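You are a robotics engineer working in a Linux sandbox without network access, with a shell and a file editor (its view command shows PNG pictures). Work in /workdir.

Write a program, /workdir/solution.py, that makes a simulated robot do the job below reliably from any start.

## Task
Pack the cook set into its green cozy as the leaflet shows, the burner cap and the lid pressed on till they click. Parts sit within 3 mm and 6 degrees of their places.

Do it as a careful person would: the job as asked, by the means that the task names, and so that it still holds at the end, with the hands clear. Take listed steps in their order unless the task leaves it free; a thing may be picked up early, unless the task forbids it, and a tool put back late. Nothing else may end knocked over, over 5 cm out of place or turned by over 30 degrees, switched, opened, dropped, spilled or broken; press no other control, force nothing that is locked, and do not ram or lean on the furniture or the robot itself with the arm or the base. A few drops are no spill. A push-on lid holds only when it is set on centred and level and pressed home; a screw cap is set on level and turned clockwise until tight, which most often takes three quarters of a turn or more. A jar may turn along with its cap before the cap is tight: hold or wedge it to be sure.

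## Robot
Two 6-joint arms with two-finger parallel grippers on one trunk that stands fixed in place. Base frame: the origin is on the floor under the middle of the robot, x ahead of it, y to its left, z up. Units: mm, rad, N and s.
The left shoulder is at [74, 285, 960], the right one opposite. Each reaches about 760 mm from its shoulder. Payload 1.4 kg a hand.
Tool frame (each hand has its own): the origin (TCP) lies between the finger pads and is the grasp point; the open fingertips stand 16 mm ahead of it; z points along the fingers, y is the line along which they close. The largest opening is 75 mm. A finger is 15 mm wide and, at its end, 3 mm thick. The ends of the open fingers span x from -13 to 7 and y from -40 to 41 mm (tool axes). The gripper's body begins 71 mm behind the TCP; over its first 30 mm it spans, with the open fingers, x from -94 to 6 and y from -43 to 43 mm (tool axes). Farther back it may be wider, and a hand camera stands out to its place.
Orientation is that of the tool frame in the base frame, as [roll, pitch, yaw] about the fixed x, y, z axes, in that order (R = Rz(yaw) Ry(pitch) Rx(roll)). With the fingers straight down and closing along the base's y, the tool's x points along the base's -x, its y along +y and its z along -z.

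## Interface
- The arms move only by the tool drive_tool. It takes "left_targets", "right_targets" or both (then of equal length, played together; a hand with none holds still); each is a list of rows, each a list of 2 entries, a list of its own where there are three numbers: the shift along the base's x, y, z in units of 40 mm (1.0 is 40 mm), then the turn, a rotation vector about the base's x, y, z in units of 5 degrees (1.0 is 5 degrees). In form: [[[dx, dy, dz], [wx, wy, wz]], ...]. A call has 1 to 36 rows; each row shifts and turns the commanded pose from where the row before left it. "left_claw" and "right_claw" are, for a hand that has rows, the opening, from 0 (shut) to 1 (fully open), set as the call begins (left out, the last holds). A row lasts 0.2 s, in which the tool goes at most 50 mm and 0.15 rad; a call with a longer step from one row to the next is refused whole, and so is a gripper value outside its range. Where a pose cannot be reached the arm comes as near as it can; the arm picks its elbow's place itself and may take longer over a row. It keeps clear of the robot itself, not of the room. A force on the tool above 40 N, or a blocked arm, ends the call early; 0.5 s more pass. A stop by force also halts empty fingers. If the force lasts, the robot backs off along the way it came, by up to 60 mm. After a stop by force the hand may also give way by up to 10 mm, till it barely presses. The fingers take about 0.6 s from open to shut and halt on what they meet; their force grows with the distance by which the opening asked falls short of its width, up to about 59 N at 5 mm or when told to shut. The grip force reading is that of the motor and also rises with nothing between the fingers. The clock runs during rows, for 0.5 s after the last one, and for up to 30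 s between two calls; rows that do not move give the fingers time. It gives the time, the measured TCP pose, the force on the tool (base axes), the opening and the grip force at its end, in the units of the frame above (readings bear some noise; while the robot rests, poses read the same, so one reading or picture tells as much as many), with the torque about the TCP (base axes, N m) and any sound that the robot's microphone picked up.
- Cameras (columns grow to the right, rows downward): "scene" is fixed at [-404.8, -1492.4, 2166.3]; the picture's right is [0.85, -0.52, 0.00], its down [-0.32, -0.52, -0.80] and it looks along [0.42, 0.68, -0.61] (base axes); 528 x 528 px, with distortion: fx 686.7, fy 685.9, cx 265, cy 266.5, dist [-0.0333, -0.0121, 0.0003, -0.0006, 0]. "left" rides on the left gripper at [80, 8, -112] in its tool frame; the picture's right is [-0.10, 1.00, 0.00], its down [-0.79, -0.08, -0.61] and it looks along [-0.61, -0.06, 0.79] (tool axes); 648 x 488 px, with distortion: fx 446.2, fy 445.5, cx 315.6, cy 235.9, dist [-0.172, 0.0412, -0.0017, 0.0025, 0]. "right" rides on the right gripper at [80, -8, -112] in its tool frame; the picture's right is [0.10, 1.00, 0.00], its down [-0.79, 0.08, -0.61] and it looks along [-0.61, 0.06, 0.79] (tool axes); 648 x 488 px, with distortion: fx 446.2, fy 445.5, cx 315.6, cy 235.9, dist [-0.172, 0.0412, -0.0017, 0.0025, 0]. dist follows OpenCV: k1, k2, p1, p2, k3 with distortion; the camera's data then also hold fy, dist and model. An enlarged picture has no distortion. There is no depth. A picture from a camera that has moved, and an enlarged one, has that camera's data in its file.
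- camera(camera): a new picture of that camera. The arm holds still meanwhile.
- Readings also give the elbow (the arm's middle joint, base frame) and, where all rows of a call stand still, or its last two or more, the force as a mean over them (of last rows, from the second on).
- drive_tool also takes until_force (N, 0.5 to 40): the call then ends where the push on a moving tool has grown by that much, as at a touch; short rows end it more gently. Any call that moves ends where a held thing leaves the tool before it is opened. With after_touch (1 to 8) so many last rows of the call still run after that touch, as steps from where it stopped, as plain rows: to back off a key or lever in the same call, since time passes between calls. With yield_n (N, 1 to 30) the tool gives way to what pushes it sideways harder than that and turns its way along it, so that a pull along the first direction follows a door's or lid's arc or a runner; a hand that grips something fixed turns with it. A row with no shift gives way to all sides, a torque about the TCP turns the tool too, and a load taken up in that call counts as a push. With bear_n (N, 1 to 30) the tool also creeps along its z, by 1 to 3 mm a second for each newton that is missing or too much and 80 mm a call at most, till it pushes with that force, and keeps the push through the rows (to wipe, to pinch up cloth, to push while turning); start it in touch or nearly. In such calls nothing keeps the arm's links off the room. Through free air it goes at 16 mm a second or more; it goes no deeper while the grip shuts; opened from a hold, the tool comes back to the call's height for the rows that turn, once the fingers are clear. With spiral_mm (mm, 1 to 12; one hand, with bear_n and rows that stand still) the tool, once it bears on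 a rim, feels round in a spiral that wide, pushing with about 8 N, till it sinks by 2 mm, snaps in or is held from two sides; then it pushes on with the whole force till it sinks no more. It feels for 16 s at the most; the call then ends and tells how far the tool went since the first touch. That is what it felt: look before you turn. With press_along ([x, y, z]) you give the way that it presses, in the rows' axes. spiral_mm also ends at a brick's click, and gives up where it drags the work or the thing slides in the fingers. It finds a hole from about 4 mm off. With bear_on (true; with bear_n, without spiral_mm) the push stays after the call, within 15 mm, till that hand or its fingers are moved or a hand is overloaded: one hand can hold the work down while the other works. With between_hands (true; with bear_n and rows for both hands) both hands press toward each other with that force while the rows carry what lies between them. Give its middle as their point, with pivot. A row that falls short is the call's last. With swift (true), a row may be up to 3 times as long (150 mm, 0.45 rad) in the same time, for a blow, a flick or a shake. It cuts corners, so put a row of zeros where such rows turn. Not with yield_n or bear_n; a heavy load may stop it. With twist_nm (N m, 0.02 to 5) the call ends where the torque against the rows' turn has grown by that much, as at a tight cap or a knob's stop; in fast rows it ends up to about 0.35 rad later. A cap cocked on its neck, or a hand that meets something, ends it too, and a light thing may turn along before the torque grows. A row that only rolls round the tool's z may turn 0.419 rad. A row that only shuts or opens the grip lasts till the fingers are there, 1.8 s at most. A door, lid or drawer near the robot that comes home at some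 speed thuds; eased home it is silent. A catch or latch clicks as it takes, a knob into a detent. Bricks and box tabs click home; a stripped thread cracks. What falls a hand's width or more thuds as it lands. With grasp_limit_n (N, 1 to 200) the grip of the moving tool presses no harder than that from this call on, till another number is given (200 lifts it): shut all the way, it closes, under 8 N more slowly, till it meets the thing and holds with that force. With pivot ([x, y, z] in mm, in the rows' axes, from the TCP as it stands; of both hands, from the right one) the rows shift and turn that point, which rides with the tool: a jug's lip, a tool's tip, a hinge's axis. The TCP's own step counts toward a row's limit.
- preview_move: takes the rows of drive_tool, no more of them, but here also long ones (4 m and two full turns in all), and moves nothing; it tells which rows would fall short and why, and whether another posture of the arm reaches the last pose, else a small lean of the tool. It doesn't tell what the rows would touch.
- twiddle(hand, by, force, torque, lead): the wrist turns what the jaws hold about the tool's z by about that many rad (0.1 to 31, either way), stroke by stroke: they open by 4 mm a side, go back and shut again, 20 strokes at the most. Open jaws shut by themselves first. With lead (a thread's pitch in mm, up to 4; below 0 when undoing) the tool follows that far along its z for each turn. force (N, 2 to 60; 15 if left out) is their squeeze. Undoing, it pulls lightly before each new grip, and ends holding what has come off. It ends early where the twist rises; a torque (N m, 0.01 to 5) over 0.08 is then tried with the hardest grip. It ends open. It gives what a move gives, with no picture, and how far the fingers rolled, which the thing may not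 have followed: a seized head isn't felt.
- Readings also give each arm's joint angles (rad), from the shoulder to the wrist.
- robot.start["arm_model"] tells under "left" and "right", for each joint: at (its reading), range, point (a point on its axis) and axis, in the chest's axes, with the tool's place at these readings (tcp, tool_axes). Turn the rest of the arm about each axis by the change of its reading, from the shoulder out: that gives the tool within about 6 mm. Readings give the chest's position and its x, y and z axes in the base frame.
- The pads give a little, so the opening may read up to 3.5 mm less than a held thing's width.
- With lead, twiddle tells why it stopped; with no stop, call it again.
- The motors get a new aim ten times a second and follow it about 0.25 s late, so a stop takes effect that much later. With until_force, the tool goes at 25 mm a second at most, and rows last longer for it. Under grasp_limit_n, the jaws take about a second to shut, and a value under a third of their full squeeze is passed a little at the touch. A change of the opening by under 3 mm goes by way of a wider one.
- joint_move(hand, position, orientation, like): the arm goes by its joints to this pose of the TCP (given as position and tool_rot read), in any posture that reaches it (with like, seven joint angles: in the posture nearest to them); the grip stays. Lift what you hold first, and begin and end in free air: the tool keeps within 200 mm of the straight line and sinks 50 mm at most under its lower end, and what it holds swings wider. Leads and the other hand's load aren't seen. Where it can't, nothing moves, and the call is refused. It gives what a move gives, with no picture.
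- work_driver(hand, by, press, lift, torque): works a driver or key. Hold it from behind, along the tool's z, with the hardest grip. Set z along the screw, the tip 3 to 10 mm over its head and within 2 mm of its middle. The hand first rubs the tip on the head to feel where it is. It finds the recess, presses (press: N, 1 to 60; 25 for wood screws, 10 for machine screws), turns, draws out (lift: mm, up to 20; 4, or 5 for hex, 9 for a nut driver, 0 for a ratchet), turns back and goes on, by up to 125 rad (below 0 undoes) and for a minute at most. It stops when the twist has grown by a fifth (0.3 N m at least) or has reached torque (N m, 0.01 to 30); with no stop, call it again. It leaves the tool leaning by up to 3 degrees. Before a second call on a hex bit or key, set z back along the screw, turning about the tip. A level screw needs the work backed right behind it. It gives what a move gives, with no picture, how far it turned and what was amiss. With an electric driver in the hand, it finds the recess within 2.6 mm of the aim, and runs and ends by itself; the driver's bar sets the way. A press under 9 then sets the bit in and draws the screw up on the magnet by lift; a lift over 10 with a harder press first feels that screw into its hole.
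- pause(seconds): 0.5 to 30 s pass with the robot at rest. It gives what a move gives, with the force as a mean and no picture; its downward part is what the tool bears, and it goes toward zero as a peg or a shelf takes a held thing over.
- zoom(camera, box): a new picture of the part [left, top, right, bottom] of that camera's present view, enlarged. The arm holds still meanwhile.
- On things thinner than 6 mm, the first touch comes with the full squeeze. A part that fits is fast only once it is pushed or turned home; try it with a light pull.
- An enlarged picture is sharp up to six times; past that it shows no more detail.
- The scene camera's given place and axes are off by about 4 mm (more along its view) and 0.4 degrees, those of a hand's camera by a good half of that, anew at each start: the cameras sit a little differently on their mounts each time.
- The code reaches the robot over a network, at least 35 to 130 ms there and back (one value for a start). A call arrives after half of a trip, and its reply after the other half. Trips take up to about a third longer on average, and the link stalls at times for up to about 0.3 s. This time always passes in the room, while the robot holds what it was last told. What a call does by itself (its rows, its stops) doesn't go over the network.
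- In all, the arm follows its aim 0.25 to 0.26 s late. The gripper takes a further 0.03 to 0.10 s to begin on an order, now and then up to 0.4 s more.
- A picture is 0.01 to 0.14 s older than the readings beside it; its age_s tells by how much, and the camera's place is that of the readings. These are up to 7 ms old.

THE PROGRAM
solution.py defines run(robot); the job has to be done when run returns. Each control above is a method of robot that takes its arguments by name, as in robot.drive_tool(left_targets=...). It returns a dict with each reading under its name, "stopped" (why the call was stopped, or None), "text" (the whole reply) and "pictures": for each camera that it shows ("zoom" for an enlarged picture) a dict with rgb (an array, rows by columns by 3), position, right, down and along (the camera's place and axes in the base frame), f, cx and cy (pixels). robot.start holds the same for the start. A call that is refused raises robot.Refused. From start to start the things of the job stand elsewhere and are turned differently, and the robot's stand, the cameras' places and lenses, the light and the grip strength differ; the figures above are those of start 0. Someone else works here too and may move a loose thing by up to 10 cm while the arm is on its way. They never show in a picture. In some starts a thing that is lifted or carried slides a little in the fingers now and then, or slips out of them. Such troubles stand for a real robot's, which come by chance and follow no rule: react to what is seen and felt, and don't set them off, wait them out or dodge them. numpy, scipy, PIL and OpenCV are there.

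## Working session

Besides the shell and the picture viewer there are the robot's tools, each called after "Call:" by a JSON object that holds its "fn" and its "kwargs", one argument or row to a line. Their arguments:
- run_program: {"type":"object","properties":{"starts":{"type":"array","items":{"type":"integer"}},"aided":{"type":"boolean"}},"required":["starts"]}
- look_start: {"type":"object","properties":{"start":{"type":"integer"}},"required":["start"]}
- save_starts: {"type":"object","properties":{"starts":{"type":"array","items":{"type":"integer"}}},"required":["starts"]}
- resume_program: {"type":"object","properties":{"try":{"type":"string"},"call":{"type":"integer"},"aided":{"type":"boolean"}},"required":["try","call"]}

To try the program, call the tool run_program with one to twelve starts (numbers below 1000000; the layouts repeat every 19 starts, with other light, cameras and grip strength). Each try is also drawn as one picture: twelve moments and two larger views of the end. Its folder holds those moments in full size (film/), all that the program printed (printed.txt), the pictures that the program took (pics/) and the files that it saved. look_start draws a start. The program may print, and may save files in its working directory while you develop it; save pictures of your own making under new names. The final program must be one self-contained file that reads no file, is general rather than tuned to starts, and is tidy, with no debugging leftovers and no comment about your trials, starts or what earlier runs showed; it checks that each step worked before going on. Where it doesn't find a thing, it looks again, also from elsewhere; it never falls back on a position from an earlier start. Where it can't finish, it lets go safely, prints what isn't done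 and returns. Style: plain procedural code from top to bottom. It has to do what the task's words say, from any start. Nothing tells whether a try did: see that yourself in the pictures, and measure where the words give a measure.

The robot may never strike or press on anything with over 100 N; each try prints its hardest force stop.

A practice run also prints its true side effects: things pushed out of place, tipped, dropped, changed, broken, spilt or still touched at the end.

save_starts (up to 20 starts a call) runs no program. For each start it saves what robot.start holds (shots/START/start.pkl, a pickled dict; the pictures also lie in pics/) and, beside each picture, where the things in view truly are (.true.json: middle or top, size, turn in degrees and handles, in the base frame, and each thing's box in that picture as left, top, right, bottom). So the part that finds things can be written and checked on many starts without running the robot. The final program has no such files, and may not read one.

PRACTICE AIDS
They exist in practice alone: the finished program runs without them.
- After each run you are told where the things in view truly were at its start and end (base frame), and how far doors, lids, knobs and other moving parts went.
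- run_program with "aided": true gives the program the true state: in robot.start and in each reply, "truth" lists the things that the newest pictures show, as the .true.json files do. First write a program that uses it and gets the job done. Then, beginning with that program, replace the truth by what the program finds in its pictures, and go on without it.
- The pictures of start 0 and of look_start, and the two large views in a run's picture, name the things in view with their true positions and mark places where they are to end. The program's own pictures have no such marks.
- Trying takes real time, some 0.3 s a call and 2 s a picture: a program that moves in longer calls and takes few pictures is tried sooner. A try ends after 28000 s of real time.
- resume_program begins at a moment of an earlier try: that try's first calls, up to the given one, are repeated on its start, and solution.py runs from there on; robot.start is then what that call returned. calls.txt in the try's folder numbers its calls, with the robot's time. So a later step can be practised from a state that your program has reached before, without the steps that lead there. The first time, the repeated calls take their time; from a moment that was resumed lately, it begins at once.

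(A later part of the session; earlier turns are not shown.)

```bash
cd /workdir; cat src/h_act.py
```

```text
# ---------------------------------------------------------------- handling the parts

def lower(robot, hand, goal, step=2.5):
    """Glides down to a pose, with a light push if the tool hangs back. Gives how far above it the tool stays."""
    for push in (0, 2, 4):
        glide(robot, hand, goal, step, push)
        lag = (arms[hand]['read'] - as_read(hand, goal))[:3, 3]
        note('    lag', lag)  #dev
        if lag[2] < 2.5:
            break
    if push:
        glide(robot, hand, goal, 4)
    return lag[2]


def lift(robot, hand, height):
    drive(robot, hand, line(arms[hand]['command'], aim_for(hand, raised(tool_pose(hand), height)), 8))


def let_go(robot, hand):
    """Opens the fingers as far as there is room, and draws them up off the part."""
    arm, tool = arms[hand], tool_pose(hand)
    (name, held), width = arm['holds'], arm['width'] + 1.3
    roomy = [more for more in (24, 18, 14, 10) if clearance(apply(tool, hand_points(width + more))) > 3]
    set_fingers(robot, hand, width + max(roomy, default=NARROW))
    arm['holds'], world['parts'][name] = None, tool @ held
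    glide(robot, hand, raised(tool, 25), 4)
    lift(robot, hand, max(world['top'] + 80 - tool[2, 3], 10))


def reach_round(robot, hand, name, grasp, opening):
    """Steers the open fingers round the part by sight. Tells whether they got there."""
    parts = world['parts']
    planned = parts[name]
    top = apply(planned, edges(SHAPE[name], UP * 500 + 1, 5)[0])[:, 2].max()
    if not travel(robot, hand, raised(planned @ grasp, top + 26 - apply(planned @ grasp, PINCH)[2]), opening):
        return False
    for first in (True, False):
        pic = photo(robot, hand, middle(name, parts[name]), RADIUS[name] + 40)
        hiding = screens(pic, [name], planned[:3, 3])
        offsets = np.r_[np.zeros((1, 3)), 6 * np.eye(3), -6 * np.eye(3)] if first else np.zeros((1, 3))
        sigmas = narrowing(pic, planned, 1.5 + first)
        fits = [fit(pic, SHAPE[name], guess, (8, 8, 3, 1, 1, 3), sigmas, hiding) for guess in shift(offsets) @ parts[name]]
        T = max(fits, key=lambda T: presence(pic, name, T, hiding))
        score, length = edge_score(pic, SHAPE[name], T, hiding)
        note('  approach', pic['n'], score, length / RADIUS[name], likeness(pic, name, T, hiding), 'moved', middle(name, T) - middle(name, parts[name]), np.degrees(turn_between(parts[name], T)))  #dev
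        if length > 3 * RADIUS[name]:
            if score < 0.55 or np.linalg.norm(middle(name, T) - middle(name, parts[name])) > (20 if first else 8):
                break
            parts[name] = T
        if first:
            settle(robot, hand, raised(parts[name] @ grasp, 12))
        elif lower(robot, hand, parts[name] @ grasp) < 6:
            return True
    lift(robot, hand, 50)
    return False


def gripped(name, held, grasp):
    """The part's pose in the tool's frame once the pads have squared it up and pushed it to their middle."""
    if name != 'pot':
        axis = held[:3, 2]
        squared = axis * ([0, 1, 0] if abs(axis[1]) > 0.9 else [1, 0, 1])
        held = shift(PINCH) @ tipping(axis, squared) @ shift(-PINCH) @ held
    return shift([0, -apply(held @ grasp, PINCH)[1], 0]) @ held


def pick_up(robot, name, plan):
    """Grips the part and lifts it. If it hangs otherwise than it should, it is put back.
    Gives the pose from which it was lifted, or None."""
    hand, arm, parts = plan['hand'], arms[plan['hand']], world['parts']
    if not reach_round(robot, hand, name, plan['grasp'], plan['opening']):
        return None
    set_fingers(robot, hand, 0)
    tool = tool_pose(hand)
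    held = inverse(tool) @ parts.pop(name)
    note('  grip', 'width', arm['width'], 'off', (held @ plan['grasp'])[:3, 3])  #dev
    arm['holds'] = name, gripped(name, held, plan['grasp'])
    sunk = rim_height() - apply(tool, load_points(hand))[:, 2].min() if in_cozy(tool[:3, 3]) else 0
    lift(robot, hand, max(sunk + 20, 30))
    if see_held(robot, hand):
        return tool @ arm['holds'][1]
    if arm['holds']:
        glide(robot, hand, tool, 3)
        let_go(robot, hand)
    return None


def see_held(robot, hand):
    """Tells whether a new picture shows the part in the fingers. A hand that has lost it opens and rises."""
    arm = arms[hand]
    name, held = arm['holds']
    T = tool_pose(hand) @ held
    if arm['width'] > (EMPTY if name == 'pot' else 6):
        return track_held(photo(robot, hand, middle(name, T), RADIUS[name] + 30))
    note('LOST', name, arm['width'])  #dev
    print(f'The {name} is no longer in the fingers.')
    arm['holds'], world['parts'][name] = None, fallen(name, T)
    world['astray'].add(name)
    set_fingers(robot, hand, 20)
    lift(robot, hand, 40)
    return False


def best_heading(hand, place):
    """The place, turned about the upright so that the hand gets there best with the part as it is held."""
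    name, held = arms[hand]['holds']
    turns = np.radians(np.arange(0, 360, 5)) if name != 'caddy' else np.zeros(1)
    centre = middle(name, place)
    places = shift(centre) @ about('z', turns) @ shift(-centre) @ place
    cost = rate_poses(hand, places @ inverse(held), arms[hand]['width'] + NARROW, 80, 0.5, 7, [name])
    cost += 0.3 * (1 - np.cos(turns))
    note('  heading', np.degrees(turns[cost.argmin()]), cost.min())  #dev
    return places[cost.argmin()] if np.isfinite(cost.min()) else None


def set_down(robot, hand, place):
    """Puts the held part down on the table."""
    arm = arms[hand]
    travel(robot, hand, raised(place @ inverse(arm['holds'][1]), 25))
    if see_held(robot, hand) or arm['holds']:
        goal = place @ inverse(arm['holds'][1])
        settle(robot, hand, raised(goal, 12))
        glide(robot, hand, raised(goal, -5), 2)
        let_go(robot, hand)


def look_past(robot, hand):
    """Moves the held part a little aside, to where the camera sees most of the packed parts, and finds them
    from there. Tells whether it did."""
    pic, cozy, shape = tones(photo(robot, hand)), world['parts']['cozy'], joint_shape(world['packed'])
    offsets = [(r * np.cos(a), r * np.sin(a), 10) for r in (0, 50, 90) for a in np.radians(np.arange(0, 360, 30))]
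    poses = shift(offsets) @ tool_pose(hand)
    costs = rate_poses(hand, poses, arms[hand]['width'], 0, 6, 15) + np.linalg.norm(offsets, axis=1) / 60
    costs[clearance(apply(poses, load_points(hand))) < 8] = np.inf
    for i in np.flatnonzero(np.isfinite(costs)):
        view = dict(pic, joints=readings_for(hand, poses[i]))
        costs[i] -= 4 * np.log(10 + visible_edges(view, shape, cozy, screens(view, world['packed'], cozy[:3, 3]))[2])
    note('  past', np.array(offsets[costs.argmin()]), costs.min())  #dev
    glide(robot, hand, poses[costs.argmin()], 10)
    return find_packed(photo(robot, hand))


def shows_seat(pic, name, low):
    """Whether the picture shows enough of the packed parts, past the pot's wall and the held part, to steer by."""
    if name in SMALL:
        return not low or camera_pose(pic)[2, 3] > rim_height() + OVER_RIM
    pot = world['parts'].get('pot')
    return pot is not None and visible_edges(pic, SHAPE['pot'], pot, screens(pic, ['pot'], pot[:3, 3]))[2] > 120


def steer(robot, hand, place):
    """Brings the held part straight over its seat, first above the rim and then just above the seat's mouth:
    by sight where the view allows, else by what was last seen. Gives the tool's pose with the part seated, or None."""
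    arm = arms[hand]
    name, held = arm['holds']
    if name in ('pot', 'lid') and not look_past(robot, hand):
        return None

    def seat_now():
        seat = seat_pose(name)
        return seat @ about('z', heading(place) - heading(seat))

    off = 1.5 if name in ('pot', 'lid') else 3
    for low, height, within in ((False, rim_height() - place[2, 3] + 14, 3), (True, SEAT[name][2] + 6, 1)):
        for attempt in range(7):
            goal = raised(seat_now() @ inverse(arm['holds'][1]), height)
            if glide(robot, hand, goal, 6)['stopped'] or arm['width'] < EMPTY:
                return None
            part = tool_pose(hand) @ arm['holds'][1]
            pic = photo(robot, hand, part[:3, 3], 75) if name in SMALL else photo(robot, hand)
            learn_droop(hand, goal)
            if not low and not track_held(pic):
                return None
            if np.linalg.norm(turn_between(held, arm['holds'][1]) * [1, 1, 0.5]) > 0.1:
                return None
            if shows_seat(pic, name, low):
                seen = track_packed(pic, off, off / 3 if name in SMALL else 0.05, 0.45 if low else 0.6)
                if not seen and (low or not look_past(robot, hand)):
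                    return None
                off = 1.5
            miss = inverse(raised(seat_now(), height)) @ tool_pose(hand) @ arm['holds'][1]
            note('  steer', pic['n'], 0.0, 'h', height, 'miss', seat_now()[:3, :3] @ miss[:3, 3], tilt(miss), relative(name))  #dev
            aside = np.linalg.norm(miss[:2, 3])
            if aside > 20:
                return None
            if aside < within + attempt / 4 and abs(miss[2, 3]) < 3 + within and tilt(miss) < 1 + within:
                break
        else:
            return None
    return seat_now() @ inverse(arm['holds'][1])


def press_home(robot, hand, goal):
    """Presses the held cap or lid straight down, harder and harder. Tells whether it was heard to click."""
    arm = arms[hand]
    for push in (6, 11, 16, 21, 26):
        if 'snap' in arm['heard'] or glide(robot, hand, goal, 5, push)['stopped']:
            break
        note('  press', push, (arms[hand]['read'] - as_read(hand, goal))[:3, 3], np.degrees(turn_between(as_read(hand, goal), arms[hand]['read'])))  #dev
    drive(robot, hand, line(arm['command'], aim_for(hand, goal), 12))
    return 'snap' in arm['heard']


def draw_near(robot, hand, goal):
    """Slides a cozy that stands too far off a little nearer, by the pot that is still held in it."""
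    step = plan_slide(hand, goal)
    if step is not None:
        glide(robot, hand, shift(step) @ goal, 1.5)
        lower(robot, hand, shift(step) @ raised(goal, -1))
        world['parts']['cozy'] = shift((tool_pose(hand) - goal)[:3, 3] * [1, 1, 0]) @ world['parts']['cozy']
        note('SLID', step, (tool_pose(hand) - goal)[:3, 3])  #dev


def centre_load(robot, hand):
    """The caddy has play in the pot, and the pot in the cozy. Eases the closed pot by its knob to the side
    where the two make up for each other."""
    off = (world['parts']['caddy'] - world['parts']['pot'])[:3, 3] * [1, 1, 0]
    before = tool_pose(hand)  #dev
    glide(robot, hand, shift(-5 * unit(off)) @ tool_pose(hand), 1)
    note('CENTRE', off, (tool_pose(hand) - before)[:3, 3])  #dev


def put_in(robot, hand, place):
    """Steers the held part over its seat, eases it in, lowers it and lets go. Tells whether it went home."""
    name = arms[hand]['holds'][0]
    goal = steer(robot, hand, place)
    if goal is None:
        return False
    arms[hand]['heard'] = ''
    home = lower(robot, hand, raised(goal, max(SEAT[name][2] - 8, 0)), 1) < 5
    note('  entered', home, relative(name))  #dev
    if name in CLICKING:
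        home = home and press_home(robot, hand, goal)
    else:
        home = home and lower(robot, hand, raised(goal, -1)) < 5
    if not home:
        print(f'The {name} did not go into its seat.')
        return False
    if name == 'pot':
        draw_near(robot, hand, goal)
    if name == 'lid':
        centre_load(robot, hand)
    let_go(robot, hand)
    return True


def carry(robot, name, plan):
    """Takes the part where the plan says. If it won't go into its seat, it is put back. Tells whether it went in."""
    hand, arm = plan['hand'], arms[plan['hand']]
    origin = pick_up(robot, name, plan)
    if origin is None:
        return False
    for _ in range(3 if plan['seat'] else 0):
        seat = seat_pose(name)
        place = best_heading(hand, seat @ about('z', heading(plan['place']) - heading(seat)))
        if place is None:
            break
        over = raised(place @ inverse(arm['holds'][1]), rim_height() - place[2, 3] + 22)
        if travel(robot, hand, over) and put_in(robot, hand, place):
            return True
        world['inspector'] = None
        glide(robot, hand, raised(tool_pose(hand), max(over[2, 3] - tool_pose(hand)[2, 3], 0)), 3)
        if not see_held(robot, hand):
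            break
    if arm['holds']:
        place = None if plan['seat'] else best_heading(hand, plan['place'])
        set_down(robot, hand, origin if place is None else place)
    return False


def pack(robot, name):
    """Takes a part to its seat, by as many carries as that needs. Tells whether it sits there."""
    tried = []
    for _ in range(CARRIES):
        if not locate(robot, name):
            return False
        check_surroundings(robot, name)
        plan = plan_carry(name, tried)
        if plan and not plan['seat'] and look_at(robot, [plan['hand']], plan['place'][:3, 3], 260, 20):
            plan = plan_carry(name, tried) if check_surroundings(robot, name) else plan
        if plan is None:
            note('NO PLAN', name)  #dev
            inspect(robot, 'left')
            continue
        note('PLAN', name, plan['hand'], plan['seat'], DEV['info'])  #dev
        tried.append((plan['hand'], world['parts'][name] @ plan['grasp']))
        if plan['seat'] and world['inspector'] != plan['hand']:
            inspect(robot, plan['hand'])
        home = carry(robot, name, plan) or (name not in CLICKING and in_cozy(world['parts'][name][:3, 3]))
        if home and is_seated(robot, plan['hand'], name):
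            return True
    return False


def clear_hands(robot):
    """Puts down whatever is still held, and takes both hands away."""
    for hand, arm in arms.items():
        if arm['holds']:
            name = arm['holds'][0]
            places = [best_heading(hand, shift(spot)) for spot in free_spots(name)]
            below = rested(name, tool_pose(hand) @ arm['holds'][1])
            set_down(robot, hand, next((place for place in places if place is not None), below))
    for hand in SIDE:
        park(robot, hand)


def run(robot):
    world.update(top=BENCH[2], board=shift(BENCH), parts={}, packed=[], inspector=None, astray=set())
    for hand in list(SIDE)[::-1]:
        arms[hand] = {'calibration': np.zeros(12), 'holds': None, 'parked': False, 'droop': np.zeros(6), 'heard': '',
                      'lens': robot.start['pictures'][hand], 'mask margin': 2.0}
    take_readings(robot.start)
    note_truth(robot.start)  #dev
    for arm in arms.values():
        arm['command'] = arm['read']
        arm['camera'] = inverse(arm['read']) @ given_pose(arm['lens'])
        arm['mount'], arm['mounts'] = arm['camera'].copy(), [arm['camera'][:3, 3]]
    try:
        if survey(robot):
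            world['packed'].append('cozy')
            for name in ORDER:
                if not pack(robot, name):
                    break
    except robot.Refused as refusal:
        print('The robot refused a call:', refusal)
    clear_hands(robot)
    missing = [name for name in ORDER if name not in world['packed']]
    print('Not packed: ' + ', '.join(missing) if missing else 'The cook set is packed.')
```

```bash
cd /workdir; cat src/a_core.py src/b_plan.py
```

```text
"""Packs the cook set into its cozy.

Every part is a body of revolution. The hand cameras find each part's pose by fitting its edges;
a planner picks the arm and the grip, with a change of grip on the board where one is needed; the
part is then steered over its seat by sight, lowered, let go and checked in a new picture.

Lengths are in mm. A pose is a 4 x 4 matrix; a part's frame has its origin in the middle of its foot.
"""
import cv2
import numpy as np
from scipy.optimize import least_squares
from scipy.spatial.transform import Rotation

# ---------------------------------------------------------------- the cook set

ORDER = ['pot', 'caddy', 'burner', 'cap', 'match case', 'measure', 'flask', 'lid']
SMALL = ['burner', 'cap', 'match case', 'measure', 'flask']
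CLICKING = ['cap', 'lid']

# Wells of the caddy: x, y and the radius of the part that goes in.
WELLS = {'burner': (-36, 0, 22), 'flask': (18, 38, 16), 'measure': (44, -4, 13), 'match case': (10, -42, 11)}

# Outlines: x and y of an upright axis, and the (radius, height) profile turned about it.
SHAPE = {
    'cozy': [(0, 0, [(75.9, 0.4), (77, 2.5), (77, 34.1), (75.5, 36), (73, 36), (71, 33.5), (71, 5), (0, 5)])],
    'pot': [(0, 0, [(66.5, 0), (70, 4.1), (70, 64.3), (71.2, 65.4), (70, 66.3), (68.6, 65), (68.6, 6.2), (66, 3), (0, 3)])],
    'caddy': [(0, 0, [(65.5, 0.8), (65.5, 2.7), (64.2, 4), (7, 4), (7, 51), (6.2, 52), (0, 52)])]
    + [(x, y, [(r + 3.5, 4), (r + 3.5, 16), (r + 2, 16), (r + 0.5, 13.7), (r + 0.5, 4)]) for x, y, r in WELLS.values()],
    'burner': [(0, 0, [(0, 0.2), (20.9, 0.2), (21.9, 1.5), (21.9, 30), (19.5, 30), (19.5, 36.1), (18.4, 38),
                       (13, 38), (13, 6), (0, 6)])],
    'cap': [(0, 0, [(0, 0), (22.35, 0), (22.35, 11.9), (21.05, 13.5), (0, 13.5)])],
    'match case': [(0, 0, [(0, 0), (9.9, 0), (10.9, 0.9), (10.9, 40.7), (10.9, 50.1), (10.3, 51), (0, 51)])],
    'measure': [(0, 0, [(0, 0.1), (11.95, 0.1), (12.95, 1.1), (12.95, 42), (11.95, 42), (11.95, 1.9), (0, 1.9)])],
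    'flask': [(0, 0, [(0, 0.2), (14.5, 0.2), (16, 1.8), (16, 33.9), (10.4, 39.7), (10.4, 50), (9.7, 51), (0, 51)])],
    'lid': [(0, 0, [(67, 0), (67, 6.8), (71.5, 6.8), (71.5, 7.7), (10.7, 7.7), (10.7, 23.7), (9.7, 25), (0, 25)])],
}
RADIUS = {name: max(r for r, _ in shape[0][2]) for name, shape in SHAPE.items()}
HEIGHT = {name: max(z for _, z in shape[0][2]) for name, shape in SHAPE.items()}

# Colours of a part, each with the heights between which it lies. The first one gives the part away.
PAINT = {
    'cozy': [('green', 0, 36)], 'pot': [('grey', 0, 66)], 'caddy': [('orange', 0, 52)],
    'burner': [('gold', 0, 38)], 'cap': [('dark', 0, 13.5)], 'measure': [('blue', 30, 42), ('cool', 0, 30)],
    'match case': [('gold', 0, 40), ('grey', 41, 51)], 'flask': [('red', 40, 51), ('pale', 0, 39)],
    'lid': [('brown', 8, 25), ('grey', 0, 8)],
}

# The circle by which a flat or wide part is looked for: its radius and its height on the part.
CIRCLE = {'pot': (70, 65), 'caddy': (65.5, 2), 'lid': (71.5, 6), 'cap': (22, 9)}

# The room that a part takes up, as rings: inner radius, outer radius, height.
RINGS = {
    'cozy': [(71, 77, 36)], 'pot': [(68.6, 71, 66)], 'caddy': [(0, 65.5, 16), (0, 7, 52)],
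    'burner': [(0, 22, 38)], 'cap': [(0, 22.5, 13.5)], 'match case': [(0, 11, 51)],
    'measure': [(0, 13, 42)], 'flask': [(0, 16, 37), (0, 10.4, 51)], 'lid': [(0, 71.5, 8), (0, 10.7, 25)],
}

# Ways to hold a part: width between the pads, height on the part, distance from its axis, cost.
GRIPS = {
    'pot': [(2.6, 50, 69.7, 0), (2.6, 50, -69.7, 0), (2.6, 60, 69.7, 1.5), (2.6, 60, -69.7, 1.5)],
    'caddy': [(14, 36, 0, 0), (14, 43, 0, 0.3)],
    'burner': [(44, 20, 0, 0), (44, 25, 0, 0.4)],
    'cap': [(45, 7.5, 0, 0), (45, 9.5, 0, 0.6)],
    'match case': [(22, 32, 0, 0), (22, 42, 0, 0.2)],
    'measure': [(26, 28, 0, 0), (26, 35, 0, 0.3)],
    'flask': [(32, 25, 0, 0), (21, 47, 0, 0.8)],
    'lid': [(21.4, 17, 0, 0)],
}

# Seats: what the part goes into, its place there, and how far it is lowered once it has entered.
SEAT = {'pot': ('cozy', (0, 0, 5), 31), 'caddy': ('pot', (0, 0, 3), 63),
        'cap': ('burner', (0, 0, 30), 8), 'lid': ('pot', (0, 0, 59.2), 7)}
SEAT.update({name: ('caddy', (x, y, 4), 12) for name, (x, y, _) in WELLS.items()})

# How high over the board a part comes to lie if it falls onto what has been packed before it.
LANDING = {'pot': 8, 'caddy': 10, 'lid': 66, **dict.fromkeys(SMALL, 20)}

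BOARD = np.array([300.0, 760.0, 9.0])
BENCH = (450.0, 0.0, 749.0)  # what the first looks are aimed by, till the board has been measured
WORK_AREA = 560.0  # the arms stay within this of the board's middle, to the left and right
SURVEY = [(360, 40), (580, 60), (620, 340), (360, 350)]  # spots that each hand looks at: ahead, and to its side
SEARCH = [(x, y) for x in (280, 450, 620) for y in (0, 160, 320, 460)]
LEAFLET = np.array([135.0, 420.0, 265.0])  # its face: run, width and rise

# ---------------------------------------------------------------- the robot

SIDE = {'right': 1, 'left': -1}
UPPER_ARM, FOREARM, WRIST, BEND = 264.0, 252.24, 74.0, 0.2402
TOOL = np.array([44.0, 0.0, 166.4])
JOINT_MIN = np.array([-2.583, -1.536, BEND + 0.2, -1.536, 0.035, -2.059])
JOINT_MAX = np.array([3.019, 2.059, 3.054, 1.536, 3.107, 2.059])
MOUNT_FRONT, MOUNT_TOP, MOUNT_RADIUS = 168.0, 895.0, 70.0  # the plate that carries the arms, and their feet on it
FULL_OPENING, EMPTY = 75.0, 1.0  # fingers that are shut to less than EMPTY hold nothing
PINCH = np.array([0.5, 0.0, 12.0])  # the point between the pads that is brought onto a part
UP = np.array([0.0, 0.0, 1.0])
STIFFNESS = np.array([75, 78, 75, 11.5, 12, 12])  # N m per rad
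TREMBLE = np.array([6, 15, -15, 12, -10, 10]) / 1000  # just enough to free each joint from its friction
WIDE, NARROW = 18.0, 6.0  # by how much the fingers open beyond a part, with room to spare and without
REGRASP_COST = 5.0
CARRIES = 9  # the most for one part
SLIDE = 37.0  # by how much a cozy that stands too far off is drawn nearer
OVER_RIM = 35.0  # a camera that is lower than this over the pot's rim sees too little of what is inside
GRAZING = np.radians(47)  # and so does the camera of a hand that leans farther than this
SURE = {name: 0.47 if name in SMALL else 0.55 for name in ORDER}  # the likeness above which one close look shows a part
FAINT = 0.24  # and above which two looks that agree do
HELD, SEATED = 0.44, 0.56  # the presence above which a part counts as in the hand, and as in its seat

# What is known. World: the board's top, the poses of the board, the leaflet and the parts, which parts are packed,
# the hand that last inspected those, and which parts have gone astray on their way.
# Arms: each one's calibration, camera, last command and load.
world = {}
arms = {}


# ---------------------------------------------------------------- geometry

def unit(v):
    return v / (np.linalg.norm(v, axis=-1, keepdims=True) + 1e-12)


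def shift(p):
    p = np.asarray(p, float)
    T = np.broadcast_to(np.eye(4), p.shape[:-1] + (4, 4)).copy()
    T[..., :3, 3] = p
    return T


def turn(vector):
    vector = np.asarray(vector, float)
    T = shift(0 * vector)
    T[..., :3, :3] = Rotation.from_rotvec(vector.reshape(-1, 3)).as_matrix().reshape(vector.shape[:-1] + (3, 3))
    return T


def about(axis, angle):
    return turn(np.multiply.outer(angle, np.eye(3)['xyz'.index(axis)]))


def tipping(a, b):
    """The least turn that takes direction a to direction b."""
    spin = np.cross(unit(a), unit(b))
    return turn(unit(spin) * np.arctan2(np.linalg.norm(spin), unit(a) @ unit(b)))


def inverse(T):
    return np.linalg.inv(T)


def apply(T, points):
    points = np.asarray(points, float)
    offset = T[..., None, :3, 3] if points.ndim > 1 else T[..., :3, 3]
    return points @ np.swapaxes(T[..., :3, :3], -1, -2) + offset


def turn_between(A, B):
    """The rotation vector, in the base frame, that takes pose A to pose B."""
    return Rotation.from_matrix(B[:3, :3] @ A[:3, :3].T).as_rotvec()


def tilt(T):
    return np.degrees(np.arccos(np.clip(T[2, 2], -1, 1)))


def heading(T):
    return np.arctan2(T[1, 0] - T[0, 1], T[0, 0] + T[1, 1])


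def level(T):
    return shift(T[:3, 3]) @ about('z', heading(T))


def raised(T, height):
    return shift(UP * height) @ T


def middle(name, T):
    return apply(T, UP * HEIGHT[name] / 2)


# ---------------------------------------------------------------- kinematics

def other_hand(hand):
    return 'left' if hand == 'right' else 'right'


def link_frames(hand, q):
    """The frames of the six links and of the tool, for joint angles of shape (..., 6)."""
    s = SIDE[hand]
    steps = [shift([60, -300 * s, 960]) @ about('z', s * q[..., 0]),
             shift([20, 0, 0]) @ about('y', q[..., 1]),
             shift(UP * UPPER_ARM) @ about('y', q[..., 2] - BEND),
             shift(UP * FOREARM) @ about('y', q[..., 3] + BEND),
             shift(UP * WRIST) @ about('x', s * (q[..., 4] - np.pi / 2)),
             about('z', s * q[..., 5]),
             shift(TOOL)]
    frames = [steps[0]]
    for step in steps[1:]:
        frames.append(frames[-1] @ step)
    return frames


def forward(hand, q):
    return link_frames(hand, q)[-1]


def joints_for(hand, T):
    """Joint angles for tool poses; for a pose out of reach the elbow is as straight as it goes."""
    s = SIDE[hand]
    wrist = apply(T, -TOOL) - [60, -300 * s, 960]
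    swing = np.arctan2(wrist[..., 1], wrist[..., 0])
    R = about('z', -swing) @ T
    pitch = np.arctan2(R[..., 0, 2], R[..., 2, 2]) % (2 * np.pi)
    x = np.hypot(wrist[..., 0], wrist[..., 1]) - 20 - WRIST * np.sin(pitch)
    z = wrist[..., 2] - WRIST * np.cos(pitch)
    elbow = np.arccos(np.clip((x * x + z * z - UPPER_ARM ** 2 - FOREARM ** 2) / (2 * UPPER_ARM * FOREARM), -1, 0.978))
    shoulder = np.arctan2(x, z) - np.arctan2(FOREARM * np.sin(elbow), UPPER_ARM + FOREARM * np.cos(elbow))
    return np.stack([s * swing, shoulder, elbow + BEND, pitch - shoulder - elbow - BEND,
                     np.pi / 2 - s * np.arcsin(np.clip(R[..., 1, 2], -1, 1)),
                     s * np.arctan2(R[..., 1, 0], R[..., 1, 1])], -1)


def joint_torques(hand, q, point, force):
    """Torques (N m) that a force on a point of the tool puts on the joints."""
    frames = link_frames(hand, q)
    at, s = apply(frames[-1], point), SIDE[hand]
    axes = [(2, s), (1, 1), (1, 1), (1, 1), (0, s), (2, s)]
    return np.stack([sign * (F[..., :3, k] * np.cross(at - F[..., :3, 3], force)).sum(-1) / 1000
                     for F, (k, sign) in zip(frames, axes)], -1)


def joint_error(hand, q, calibration=None):
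    """By how much the true joint angles differ from the readings: offsets, and sag under the hand's weight."""
    c = arms[hand]['calibration'] if calibration is None else calibration
    return c[:6] + c[6:12] * joint_torques(hand, q, [-40, 0, -110], -10 * UP)


def true_pose(hand, q, calibration=None):
    return forward(hand, q + joint_error(hand, q, calibration))


def readings_for(hand, T):
    q = joints_for(hand, T)
    return q - joint_error(hand, q - joint_error(hand, q))


def finger_sections(width, side):
    """Cross sections of a finger from its tip to its root, four corners each, in the tool frame."""
    sections = [(16, 6, -5, 3.2), (-12, 6, -32, 8.4), (-35, 6, -60, 18), (-43, 6, -95, 22), (-62, 6, -95, 24)]
    return np.array([[(x, side * (width / 2 + y), z) for x, y in ((front, 0), (back, 0), (back, thick), (front, thick))]
                     for z, front, back, thick in sections], float)


def box_points(low, high, step):
    axes = [np.linspace(a, b, int(np.ceil((b - a) / step)) + 1) for a, b in zip(low, high)]
    grid = np.stack(np.meshgrid(*axes), -1).reshape(-1, 3)
    return grid[((grid == low) | (grid == high)).sum(1) >= 1]


def hand_points(width):
    """Points on the fingers, the gripper's body, the wrist and the camera, in the tool frame."""
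    points = [box_points((-94, -44, -101), (8, 44, -62), 26), box_points((-110, -66, -215), (22, 66, -150), 66),
              box_points((74, -19, -133), (97, 19, -107), 23), np.linspace((10, 0, -105), (70, 0, -110), 4)]
    for side in (1, -1):
        sections = finger_sections(width, side)
        for near, far, count in zip(sections, sections[1:], (10, 6, 3, 2)):
            corners = np.linspace(near, far, count, endpoint=False)
            points += [corners.reshape(-1, 3), corners[::2, 2:].mean(1)]
    return np.vstack(points)


PARKING = {hand: shift([290, y, 1000]) @ about('y', np.pi - 0.15) for hand, y in (('left', 350), ('right', -350))}


# ---------------------------------------------------------------- planning

def ring_distance(name, points):
    r, z, distance = np.hypot(points[..., 0], points[..., 1]), points[..., 2], np.inf
    for inner, outer, height in RINGS[name]:
        across = np.maximum(inner - r, r - outer) if inner else r - outer
        along = np.maximum(-z, z - height)
        distance = np.minimum(distance, np.hypot(np.maximum(across, 0), np.maximum(along, 0))
                              + np.minimum(np.maximum(across, along), 0))
    return distance


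def off_board(points):
    """How far points lie outside the board's outline (below zero: inside)."""
    local = apply(inverse(world['board']), points)
    return np.maximum(np.abs(local[..., 0]) - BOARD[0] / 2, np.abs(local[..., 1]) - BOARD[1] / 2)


def ground(points):
    """Height of the board or the table under points."""
    return world['top'] - BOARD[2] * (off_board(points) > 0)


def off_leaflet(points):
    """How far points lie in front of the leaflet or beside it."""
    x, y, z = apply(inverse(world['leaflet']), points).T
    return np.maximum((LEAFLET[0] * z - LEAFLET[2] * x) / np.hypot(LEAFLET[0], LEAFLET[2]), np.abs(y) - LEAFLET[1] / 2)


def clearance(points, skip=()):
    """Least distance from each set of points, shape (..., n, 3), to the robot's body, the table and what stands on it."""
    flat = points.reshape(-1, 3)
    above = flat[:, 2] - world['top']
    distance = np.minimum(above + BOARD[2], np.maximum(above, off_board(flat))) * 2.5
    distance = np.minimum(distance, WORK_AREA - np.abs(flat[:, 1] - world['board'][1, 3]))
    distance = np.minimum(distance, np.maximum(flat[:, 0] - MOUNT_FRONT, flat[:, 2] - MOUNT_TOP))
    distance = np.minimum(distance, np.hypot(flat[:, 0] - 60, np.abs(flat[:, 1]) - 300) - MOUNT_RADIUS)
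    if 'leaflet' in world:
        distance = np.minimum(distance, off_leaflet(flat))
    low = np.flatnonzero(above < 130)
    x, y = flat[low, 0], flat[low, 1]
    for name, T in world['parts'].items():
        if name not in skip:
            centre, reach = middle(name, T), RADIUS[name] + 50
            near = low[(np.abs(x - centre[0]) < reach) & (np.abs(y - centre[1]) < reach)]
            distance[near] = np.minimum(distance[near], ring_distance(name, apply(inverse(T), flat[near])))
    return distance.reshape(points.shape[:-1]).min(-1)


def joint_margin(hand, poses):
    q = joints_for(hand, poses) - arms[hand]['calibration'][:6]
    return np.minimum(q - JOINT_MIN, JOINT_MAX - q).min(-1)


def rate_poses(hand, poses, width, lift, least, ample, skip=()):
    """Cost of tool poses: it grows near joint limits and obstacles, and is infinite where they don't do."""
    flat = poses.reshape(-1, 4, 4)
    cost = np.full(len(flat), np.inf)
    parked = PARKING[other_hand(hand)][:3, 3]
    apart = np.linalg.norm((apply(flat, -TOOL) - parked)[:, :2], axis=1) > 190
    index = np.flatnonzero((flat[:, 2, 2] < -0.59) & apart)
    margin = np.minimum(joint_margin(hand, flat[index]), joint_margin(hand, raised(flat[index], lift)))
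    index, margin = index[margin > 0.07], margin[margin > 0.07]
    points = hand_points(width)
    for start in range(0, len(index), 300):
        chunk = slice(start, start + 300)
        room = clearance(apply(flat[index[chunk]], points), skip)
        tight = 4 * np.clip((ample - room) / (ample - least), 0, 1) ** 2 + 0.3 * np.clip(1 - room / (3 * ample), 0, 1)
        strained = 3 * np.clip((0.3 - margin[chunk]) / 0.23, 0, 1) ** 2 + 0.5 * np.clip(1 - margin[chunk], 0, 1)
        cost[index[chunk]] = np.where(room > least, tight + strained, np.inf)
    return cost.reshape(poses.shape[:-2])


def screened(name, T, eyes):
    """The share of the part at T that other parts hide from each of these eyes."""
    points = apply(T, np.outer([0.2, 0.6, 1], UP * HEIGHT[name]))
    covered = np.zeros(3 * len(eyes), bool)
    for other, P in world['parts'].items():
        if other != name and np.linalg.norm((P - T)[:2, 3]) < RADIUS[other] + 90:
            local = inverse(P)
            covered |= hidden(SHAPE[other], np.tile(apply(local, points), (len(eyes), 1)),
                              np.repeat(apply(local, eyes), 3, 0))
    return covered.reshape(-1, 3).mean(1)


def grasp_table(name):
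    """Tool poses in the part's frame by grip, lean and heading, and each one's own cost."""
    leans = np.radians(np.arange(-180, 180, 5) if name in SMALL else np.arange(-20, 60, 5))
    headings = about('z', np.radians(np.arange(0, 360, 10)))
    poses, costs = [], []
    for width, height, offset, cost in GRIPS[name]:
        leaning = shift([0, offset, height]) @ about('y', np.pi - leans) @ shift(-PINCH)
        room = ring_distance(name, apply(leaning, hand_points(width + 4))).min(-1)
        awkward = np.minimum(np.abs(leans - np.radians(5)), 1.5) ** 2 + 2 * (name == 'cap') * (leans < 0)
        poses.append(headings @ leaning[:, None])
        costs.append(np.where((room > 1.5) | (offset != 0), cost + 1.5 * awkward, np.inf))
    return np.array(poses), np.array(costs)[:, :, None]


def rate_place(name, T, table, play, seated=False):
    """Cost of holding the part at pose T, with the fingers opening by so much play: by hand, grip, lean and heading."""
    cost = np.empty((len(SIDE),) + table.shape[:3], np.float32)
    for h, hand in enumerate(SIDE):
        for g, (width, *_) in enumerate(GRIPS[name]):
            if seated:
                cost[h, g] = rate_poses(hand, T @ table[g], width + play, 80, 1.5, 7, [name])
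                eyes = (raised(T, SEAT[name][2] + 6) @ table[g] @ arms[hand]['camera'])[..., 2, 3]
                cost[h, g] += 3 * np.clip(1 - (eyes - rim_height()) / OVER_RIM, 0, 1) ** 2
                cost[h, g] += 6 * (table[g][..., 2, 2] > -np.cos(GRAZING))
            else:
                cost[h, g] = rate_poses(hand, T @ table[g], width + play, 45, 2.5, 12, [name])
                fine = np.isfinite(cost[h, g])
                eyes = (T @ table[g][fine] @ arms[hand]['camera'])[:, :3, 3]
                cost[h, g][fine] += 4 * screened(name, T, eyes + 25 * UP) ** 1.5
    return cost


def free_spots(name):
    """Places on the board where the part can be set down for a change of grip."""
    reach = max(RADIUS[name], HEIGHT[name] / 2)
    grid = np.stack(np.meshgrid(np.arange(-120, 121, 15), np.arange(-345, 346, 15), [0]), -1).reshape(-1, 3)
    points = apply(world['board'], grid)
    points[:, 2] = world['top']
    room = 2 * (-off_board(points) - reach)
    for other, T in world['parts'].items():
        if other != name:
            gap = np.linalg.norm((points - middle(other, T))[:, :2], axis=1)
            room = np.minimum(room, gap - reach - max(RADIUS[other], HEIGHT[other] / 2))
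    spots = []
    for i in np.argsort(-room):
        if room[i] > 10 and all(np.linalg.norm(points[i] - spot) > 55 for spot in spots):
            spots.append(points[i])
    return spots


def plan_fetch(name, start):
    """A carry onto the board for a lying part that no hand can grip squarely: it is gripped askew or end to end."""
    skews = np.radians([-40, -30, -20, 20, 30, 40, 80, 90, 100])
    skews, leans = np.meshgrid(np.r_[skews, skews + np.pi], np.radians(np.arange(-50, 51, 5)))
    centre, spots = middle(name, start), free_spots(name)
    bearing = np.arctan2(start[1, 2], start[0, 2])
    tools = shift(centre) @ about('z', bearing + skews) @ about('y', np.pi - leans) @ shift(-PINCH)
    costs = {hand: rate_poses(hand, tools, FULL_OPENING, 45, 2.5, 12, [name]) + np.abs(np.sin(2 * skews)) for hand in SIDE}
    hand = min(SIDE, key=lambda hand: costs[hand].min())
    if np.isinf(costs[hand].min()) or not spots:
        return None
    spot = min(spots[:6], key=lambda spot: np.linalg.norm((spot - PARKING[hand][:3, 3] - [150, 0, 0])[:2]))
    DEV['info'] = 'g9 lean %d FETCH skew %d cost %.1f' % (np.degrees(leans.ravel()[costs[hand].argmin()]), np.degrees(skews.ravel()[costs[hand].argmin()]), costs[hand].min())  #dev
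    return {'hand': hand, 'opening': FULL_OPENING, 'grasp': inverse(start) @ tools.reshape(-1, 4, 4)[costs[hand].argmin()],
            'place': rested(name, shift(spot - centre) @ start), 'seat': False}


def plan_carry(name, tried):
    """The next carry of the part toward its seat: hand, opening, tool pose in the part's frame, where the part
    is to go and whether that is the seat. Picks like those tried (hands and tool poses) are shunned.
    None if there is no way."""
    table, own = grasp_table(name)
    start, goal = world['parts'][name], seat_pose(name)
    start = rested(name, start) if is_flat(name, start) else start
    turns_freely = name != 'caddy'

    def by_grasp(cost):
        return cost.min(-1, keepdims=True) if turns_freely else cost

    play, pick = WIDE, rate_place(name, start, table, WIDE) + own
    if np.isinf(pick.min()):
        play, pick = NARROW, rate_place(name, start, table, NARROW) + own
    for hand, tool in tried:
        apart = inverse(tool) @ start @ table
        alike = np.clip((np.trace(apart, axis1=-2, axis2=-1) - 3.5) / 0.5, 0, 1)
        pick[list(SIDE).index(hand)] += 2 * alike * (np.linalg.norm(apart[..., :3, 3], axis=-1) < 35)
    places, costs = [goal], [rate_place(name, goal, table, NARROW, seated=True)]
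    onward = [0.0]
    if (by_grasp(pick) + by_grasp(costs[0])).min() > REGRASP_COST:
        spots = free_spots(name)
        for spot in spots:
            cost = rate_place(name, shift(spot), table, WIDE)
            for k in [0] if turns_freely else range(0, 36, 2):
                places.append(shift(spot) @ about('z', np.radians(10 * k)))
                costs.append(np.roll(cost, -k, -1))
        if tilt(start) > 45 and name in SMALL:
            lying = shift(UP * RADIUS[name]) @ about('y', np.pi / 2) @ shift(-UP * HEIGHT[name] / 2)
            for spot in spots[:6]:
                for angle in np.radians(np.arange(0, 360, 45)):
                    places.append(shift(spot) @ about('z', angle) @ lying)
                    costs.append(rate_place(name, places[-1], table, WIDE) + 0.5)
        reduced = np.array([by_grasp(cost) for cost in costs])
        onward = np.r_[0, np.full(len(places) - 1, np.inf)]
        for _ in range(3):
            to_go = (reduced + onward[:, None, None, None, None]).min(0)
            onward[1:] = REGRASP_COST + (reduced[1:] + own + to_go).min((1, 2, 3, 4))
    totals = [by_grasp(pick) + by_grasp(cost) + rest for cost, rest in zip(costs, onward)]
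    best = int(np.argmin([total.min() for total in totals]))
    if np.isinf(totals[best].min()):
        return plan_fetch(name, start) if name in SMALL and abs(start[2, 2]) < 0.7 else None
    h, g, lean, k = np.unravel_index(totals[best].argmin(), totals[best].shape)
    k_pick, k_put = (pick[h, g, lean].argmin(), costs[best][h, g, lean].argmin()) if turns_freely else (k, k)
    DEV['info'] = 'g%d lean %d cost %.1f (pick %.1f put %.1f)' % (g, (lean * 5 - (180 if name in SMALL else 20)), totals[best].min(), pick[h, g, lean, k_pick], costs[best][h, g, lean, k_put])  #dev
    return {'hand': list(SIDE)[h], 'opening': GRIPS[name][g][0] + play, 'grasp': table[g, lean, k_pick],
            'place': places[best] @ about('z', np.radians(10 * (k_put - k_pick))), 'seat': best == 0}


def burner_reach(cozy):
    """The cost of seating the burner if the cozy stood here, or a little farther off."""
    known = world['parts']
    world['parts'] = {'cozy': shift([8, 0, 0]) @ cozy}
    for name in ('pot', 'caddy'):
        world['parts'][name] = seat_pose(name)
    cost = rate_place('burner', seat_pose('burner'), grasp_table('burner')[0], NARROW, seated=True).min()
    world['parts'] = known
    return cost


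def plan_slide(hand, tool):
    """The step by which the hand that holds the pot in the cozy is to slide both, for the burner's well to come
    within easy reach. None if it is so already, or if there is no room."""
    cozy = world['parts']['cozy']
    steps = apply(about('z', np.radians(np.arange(-45, 46, 15))), [-SLIDE, 0, 0])
    angles = np.linspace(0, 2 * np.pi, 48, endpoint=False)
    wall = apply(shift(steps) @ cozy, [(RADIUS['cozy'] * np.cos(a), RADIUS['cozy'] * np.sin(a), 10) for a in angles])
    room = np.minimum(clearance(wall, ['cozy']), -off_board(wall.reshape(-1, 3)).reshape(len(steps), -1).max(1))
    costs = rate_poses(hand, shift(steps) @ tool, WIDE, 80, 1.5, 7, ['cozy']) + np.where(room > 3, 2 * (room < 20), np.inf)
    costs += [burner_reach(shift(step) @ cozy) for step in steps]
    note('  slide', burner_reach(cozy), room, costs)  #dev
    return steps[costs.argmin()] if costs.min() + 2 < burner_reach(cozy) else None


def rim_height():
    return max(world['parts'][name][2, 3] + HEIGHT[name] for name in world['packed'][:2])


def in_cozy(point, margin=0.0):
    return np.linalg.norm((point - world['parts']['cozy'][:3, 3])[:2]) < RADIUS['cozy'] + margin


def seat_pose(name):
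    parent, place, _ = SEAT[name]
    T = world['parts'][parent]
    if name == 'caddy':
        T = shift(T[:3, 3]) @ about('z', heading(world['board']) - np.pi / 2)
    return level(T) @ shift(place)
```

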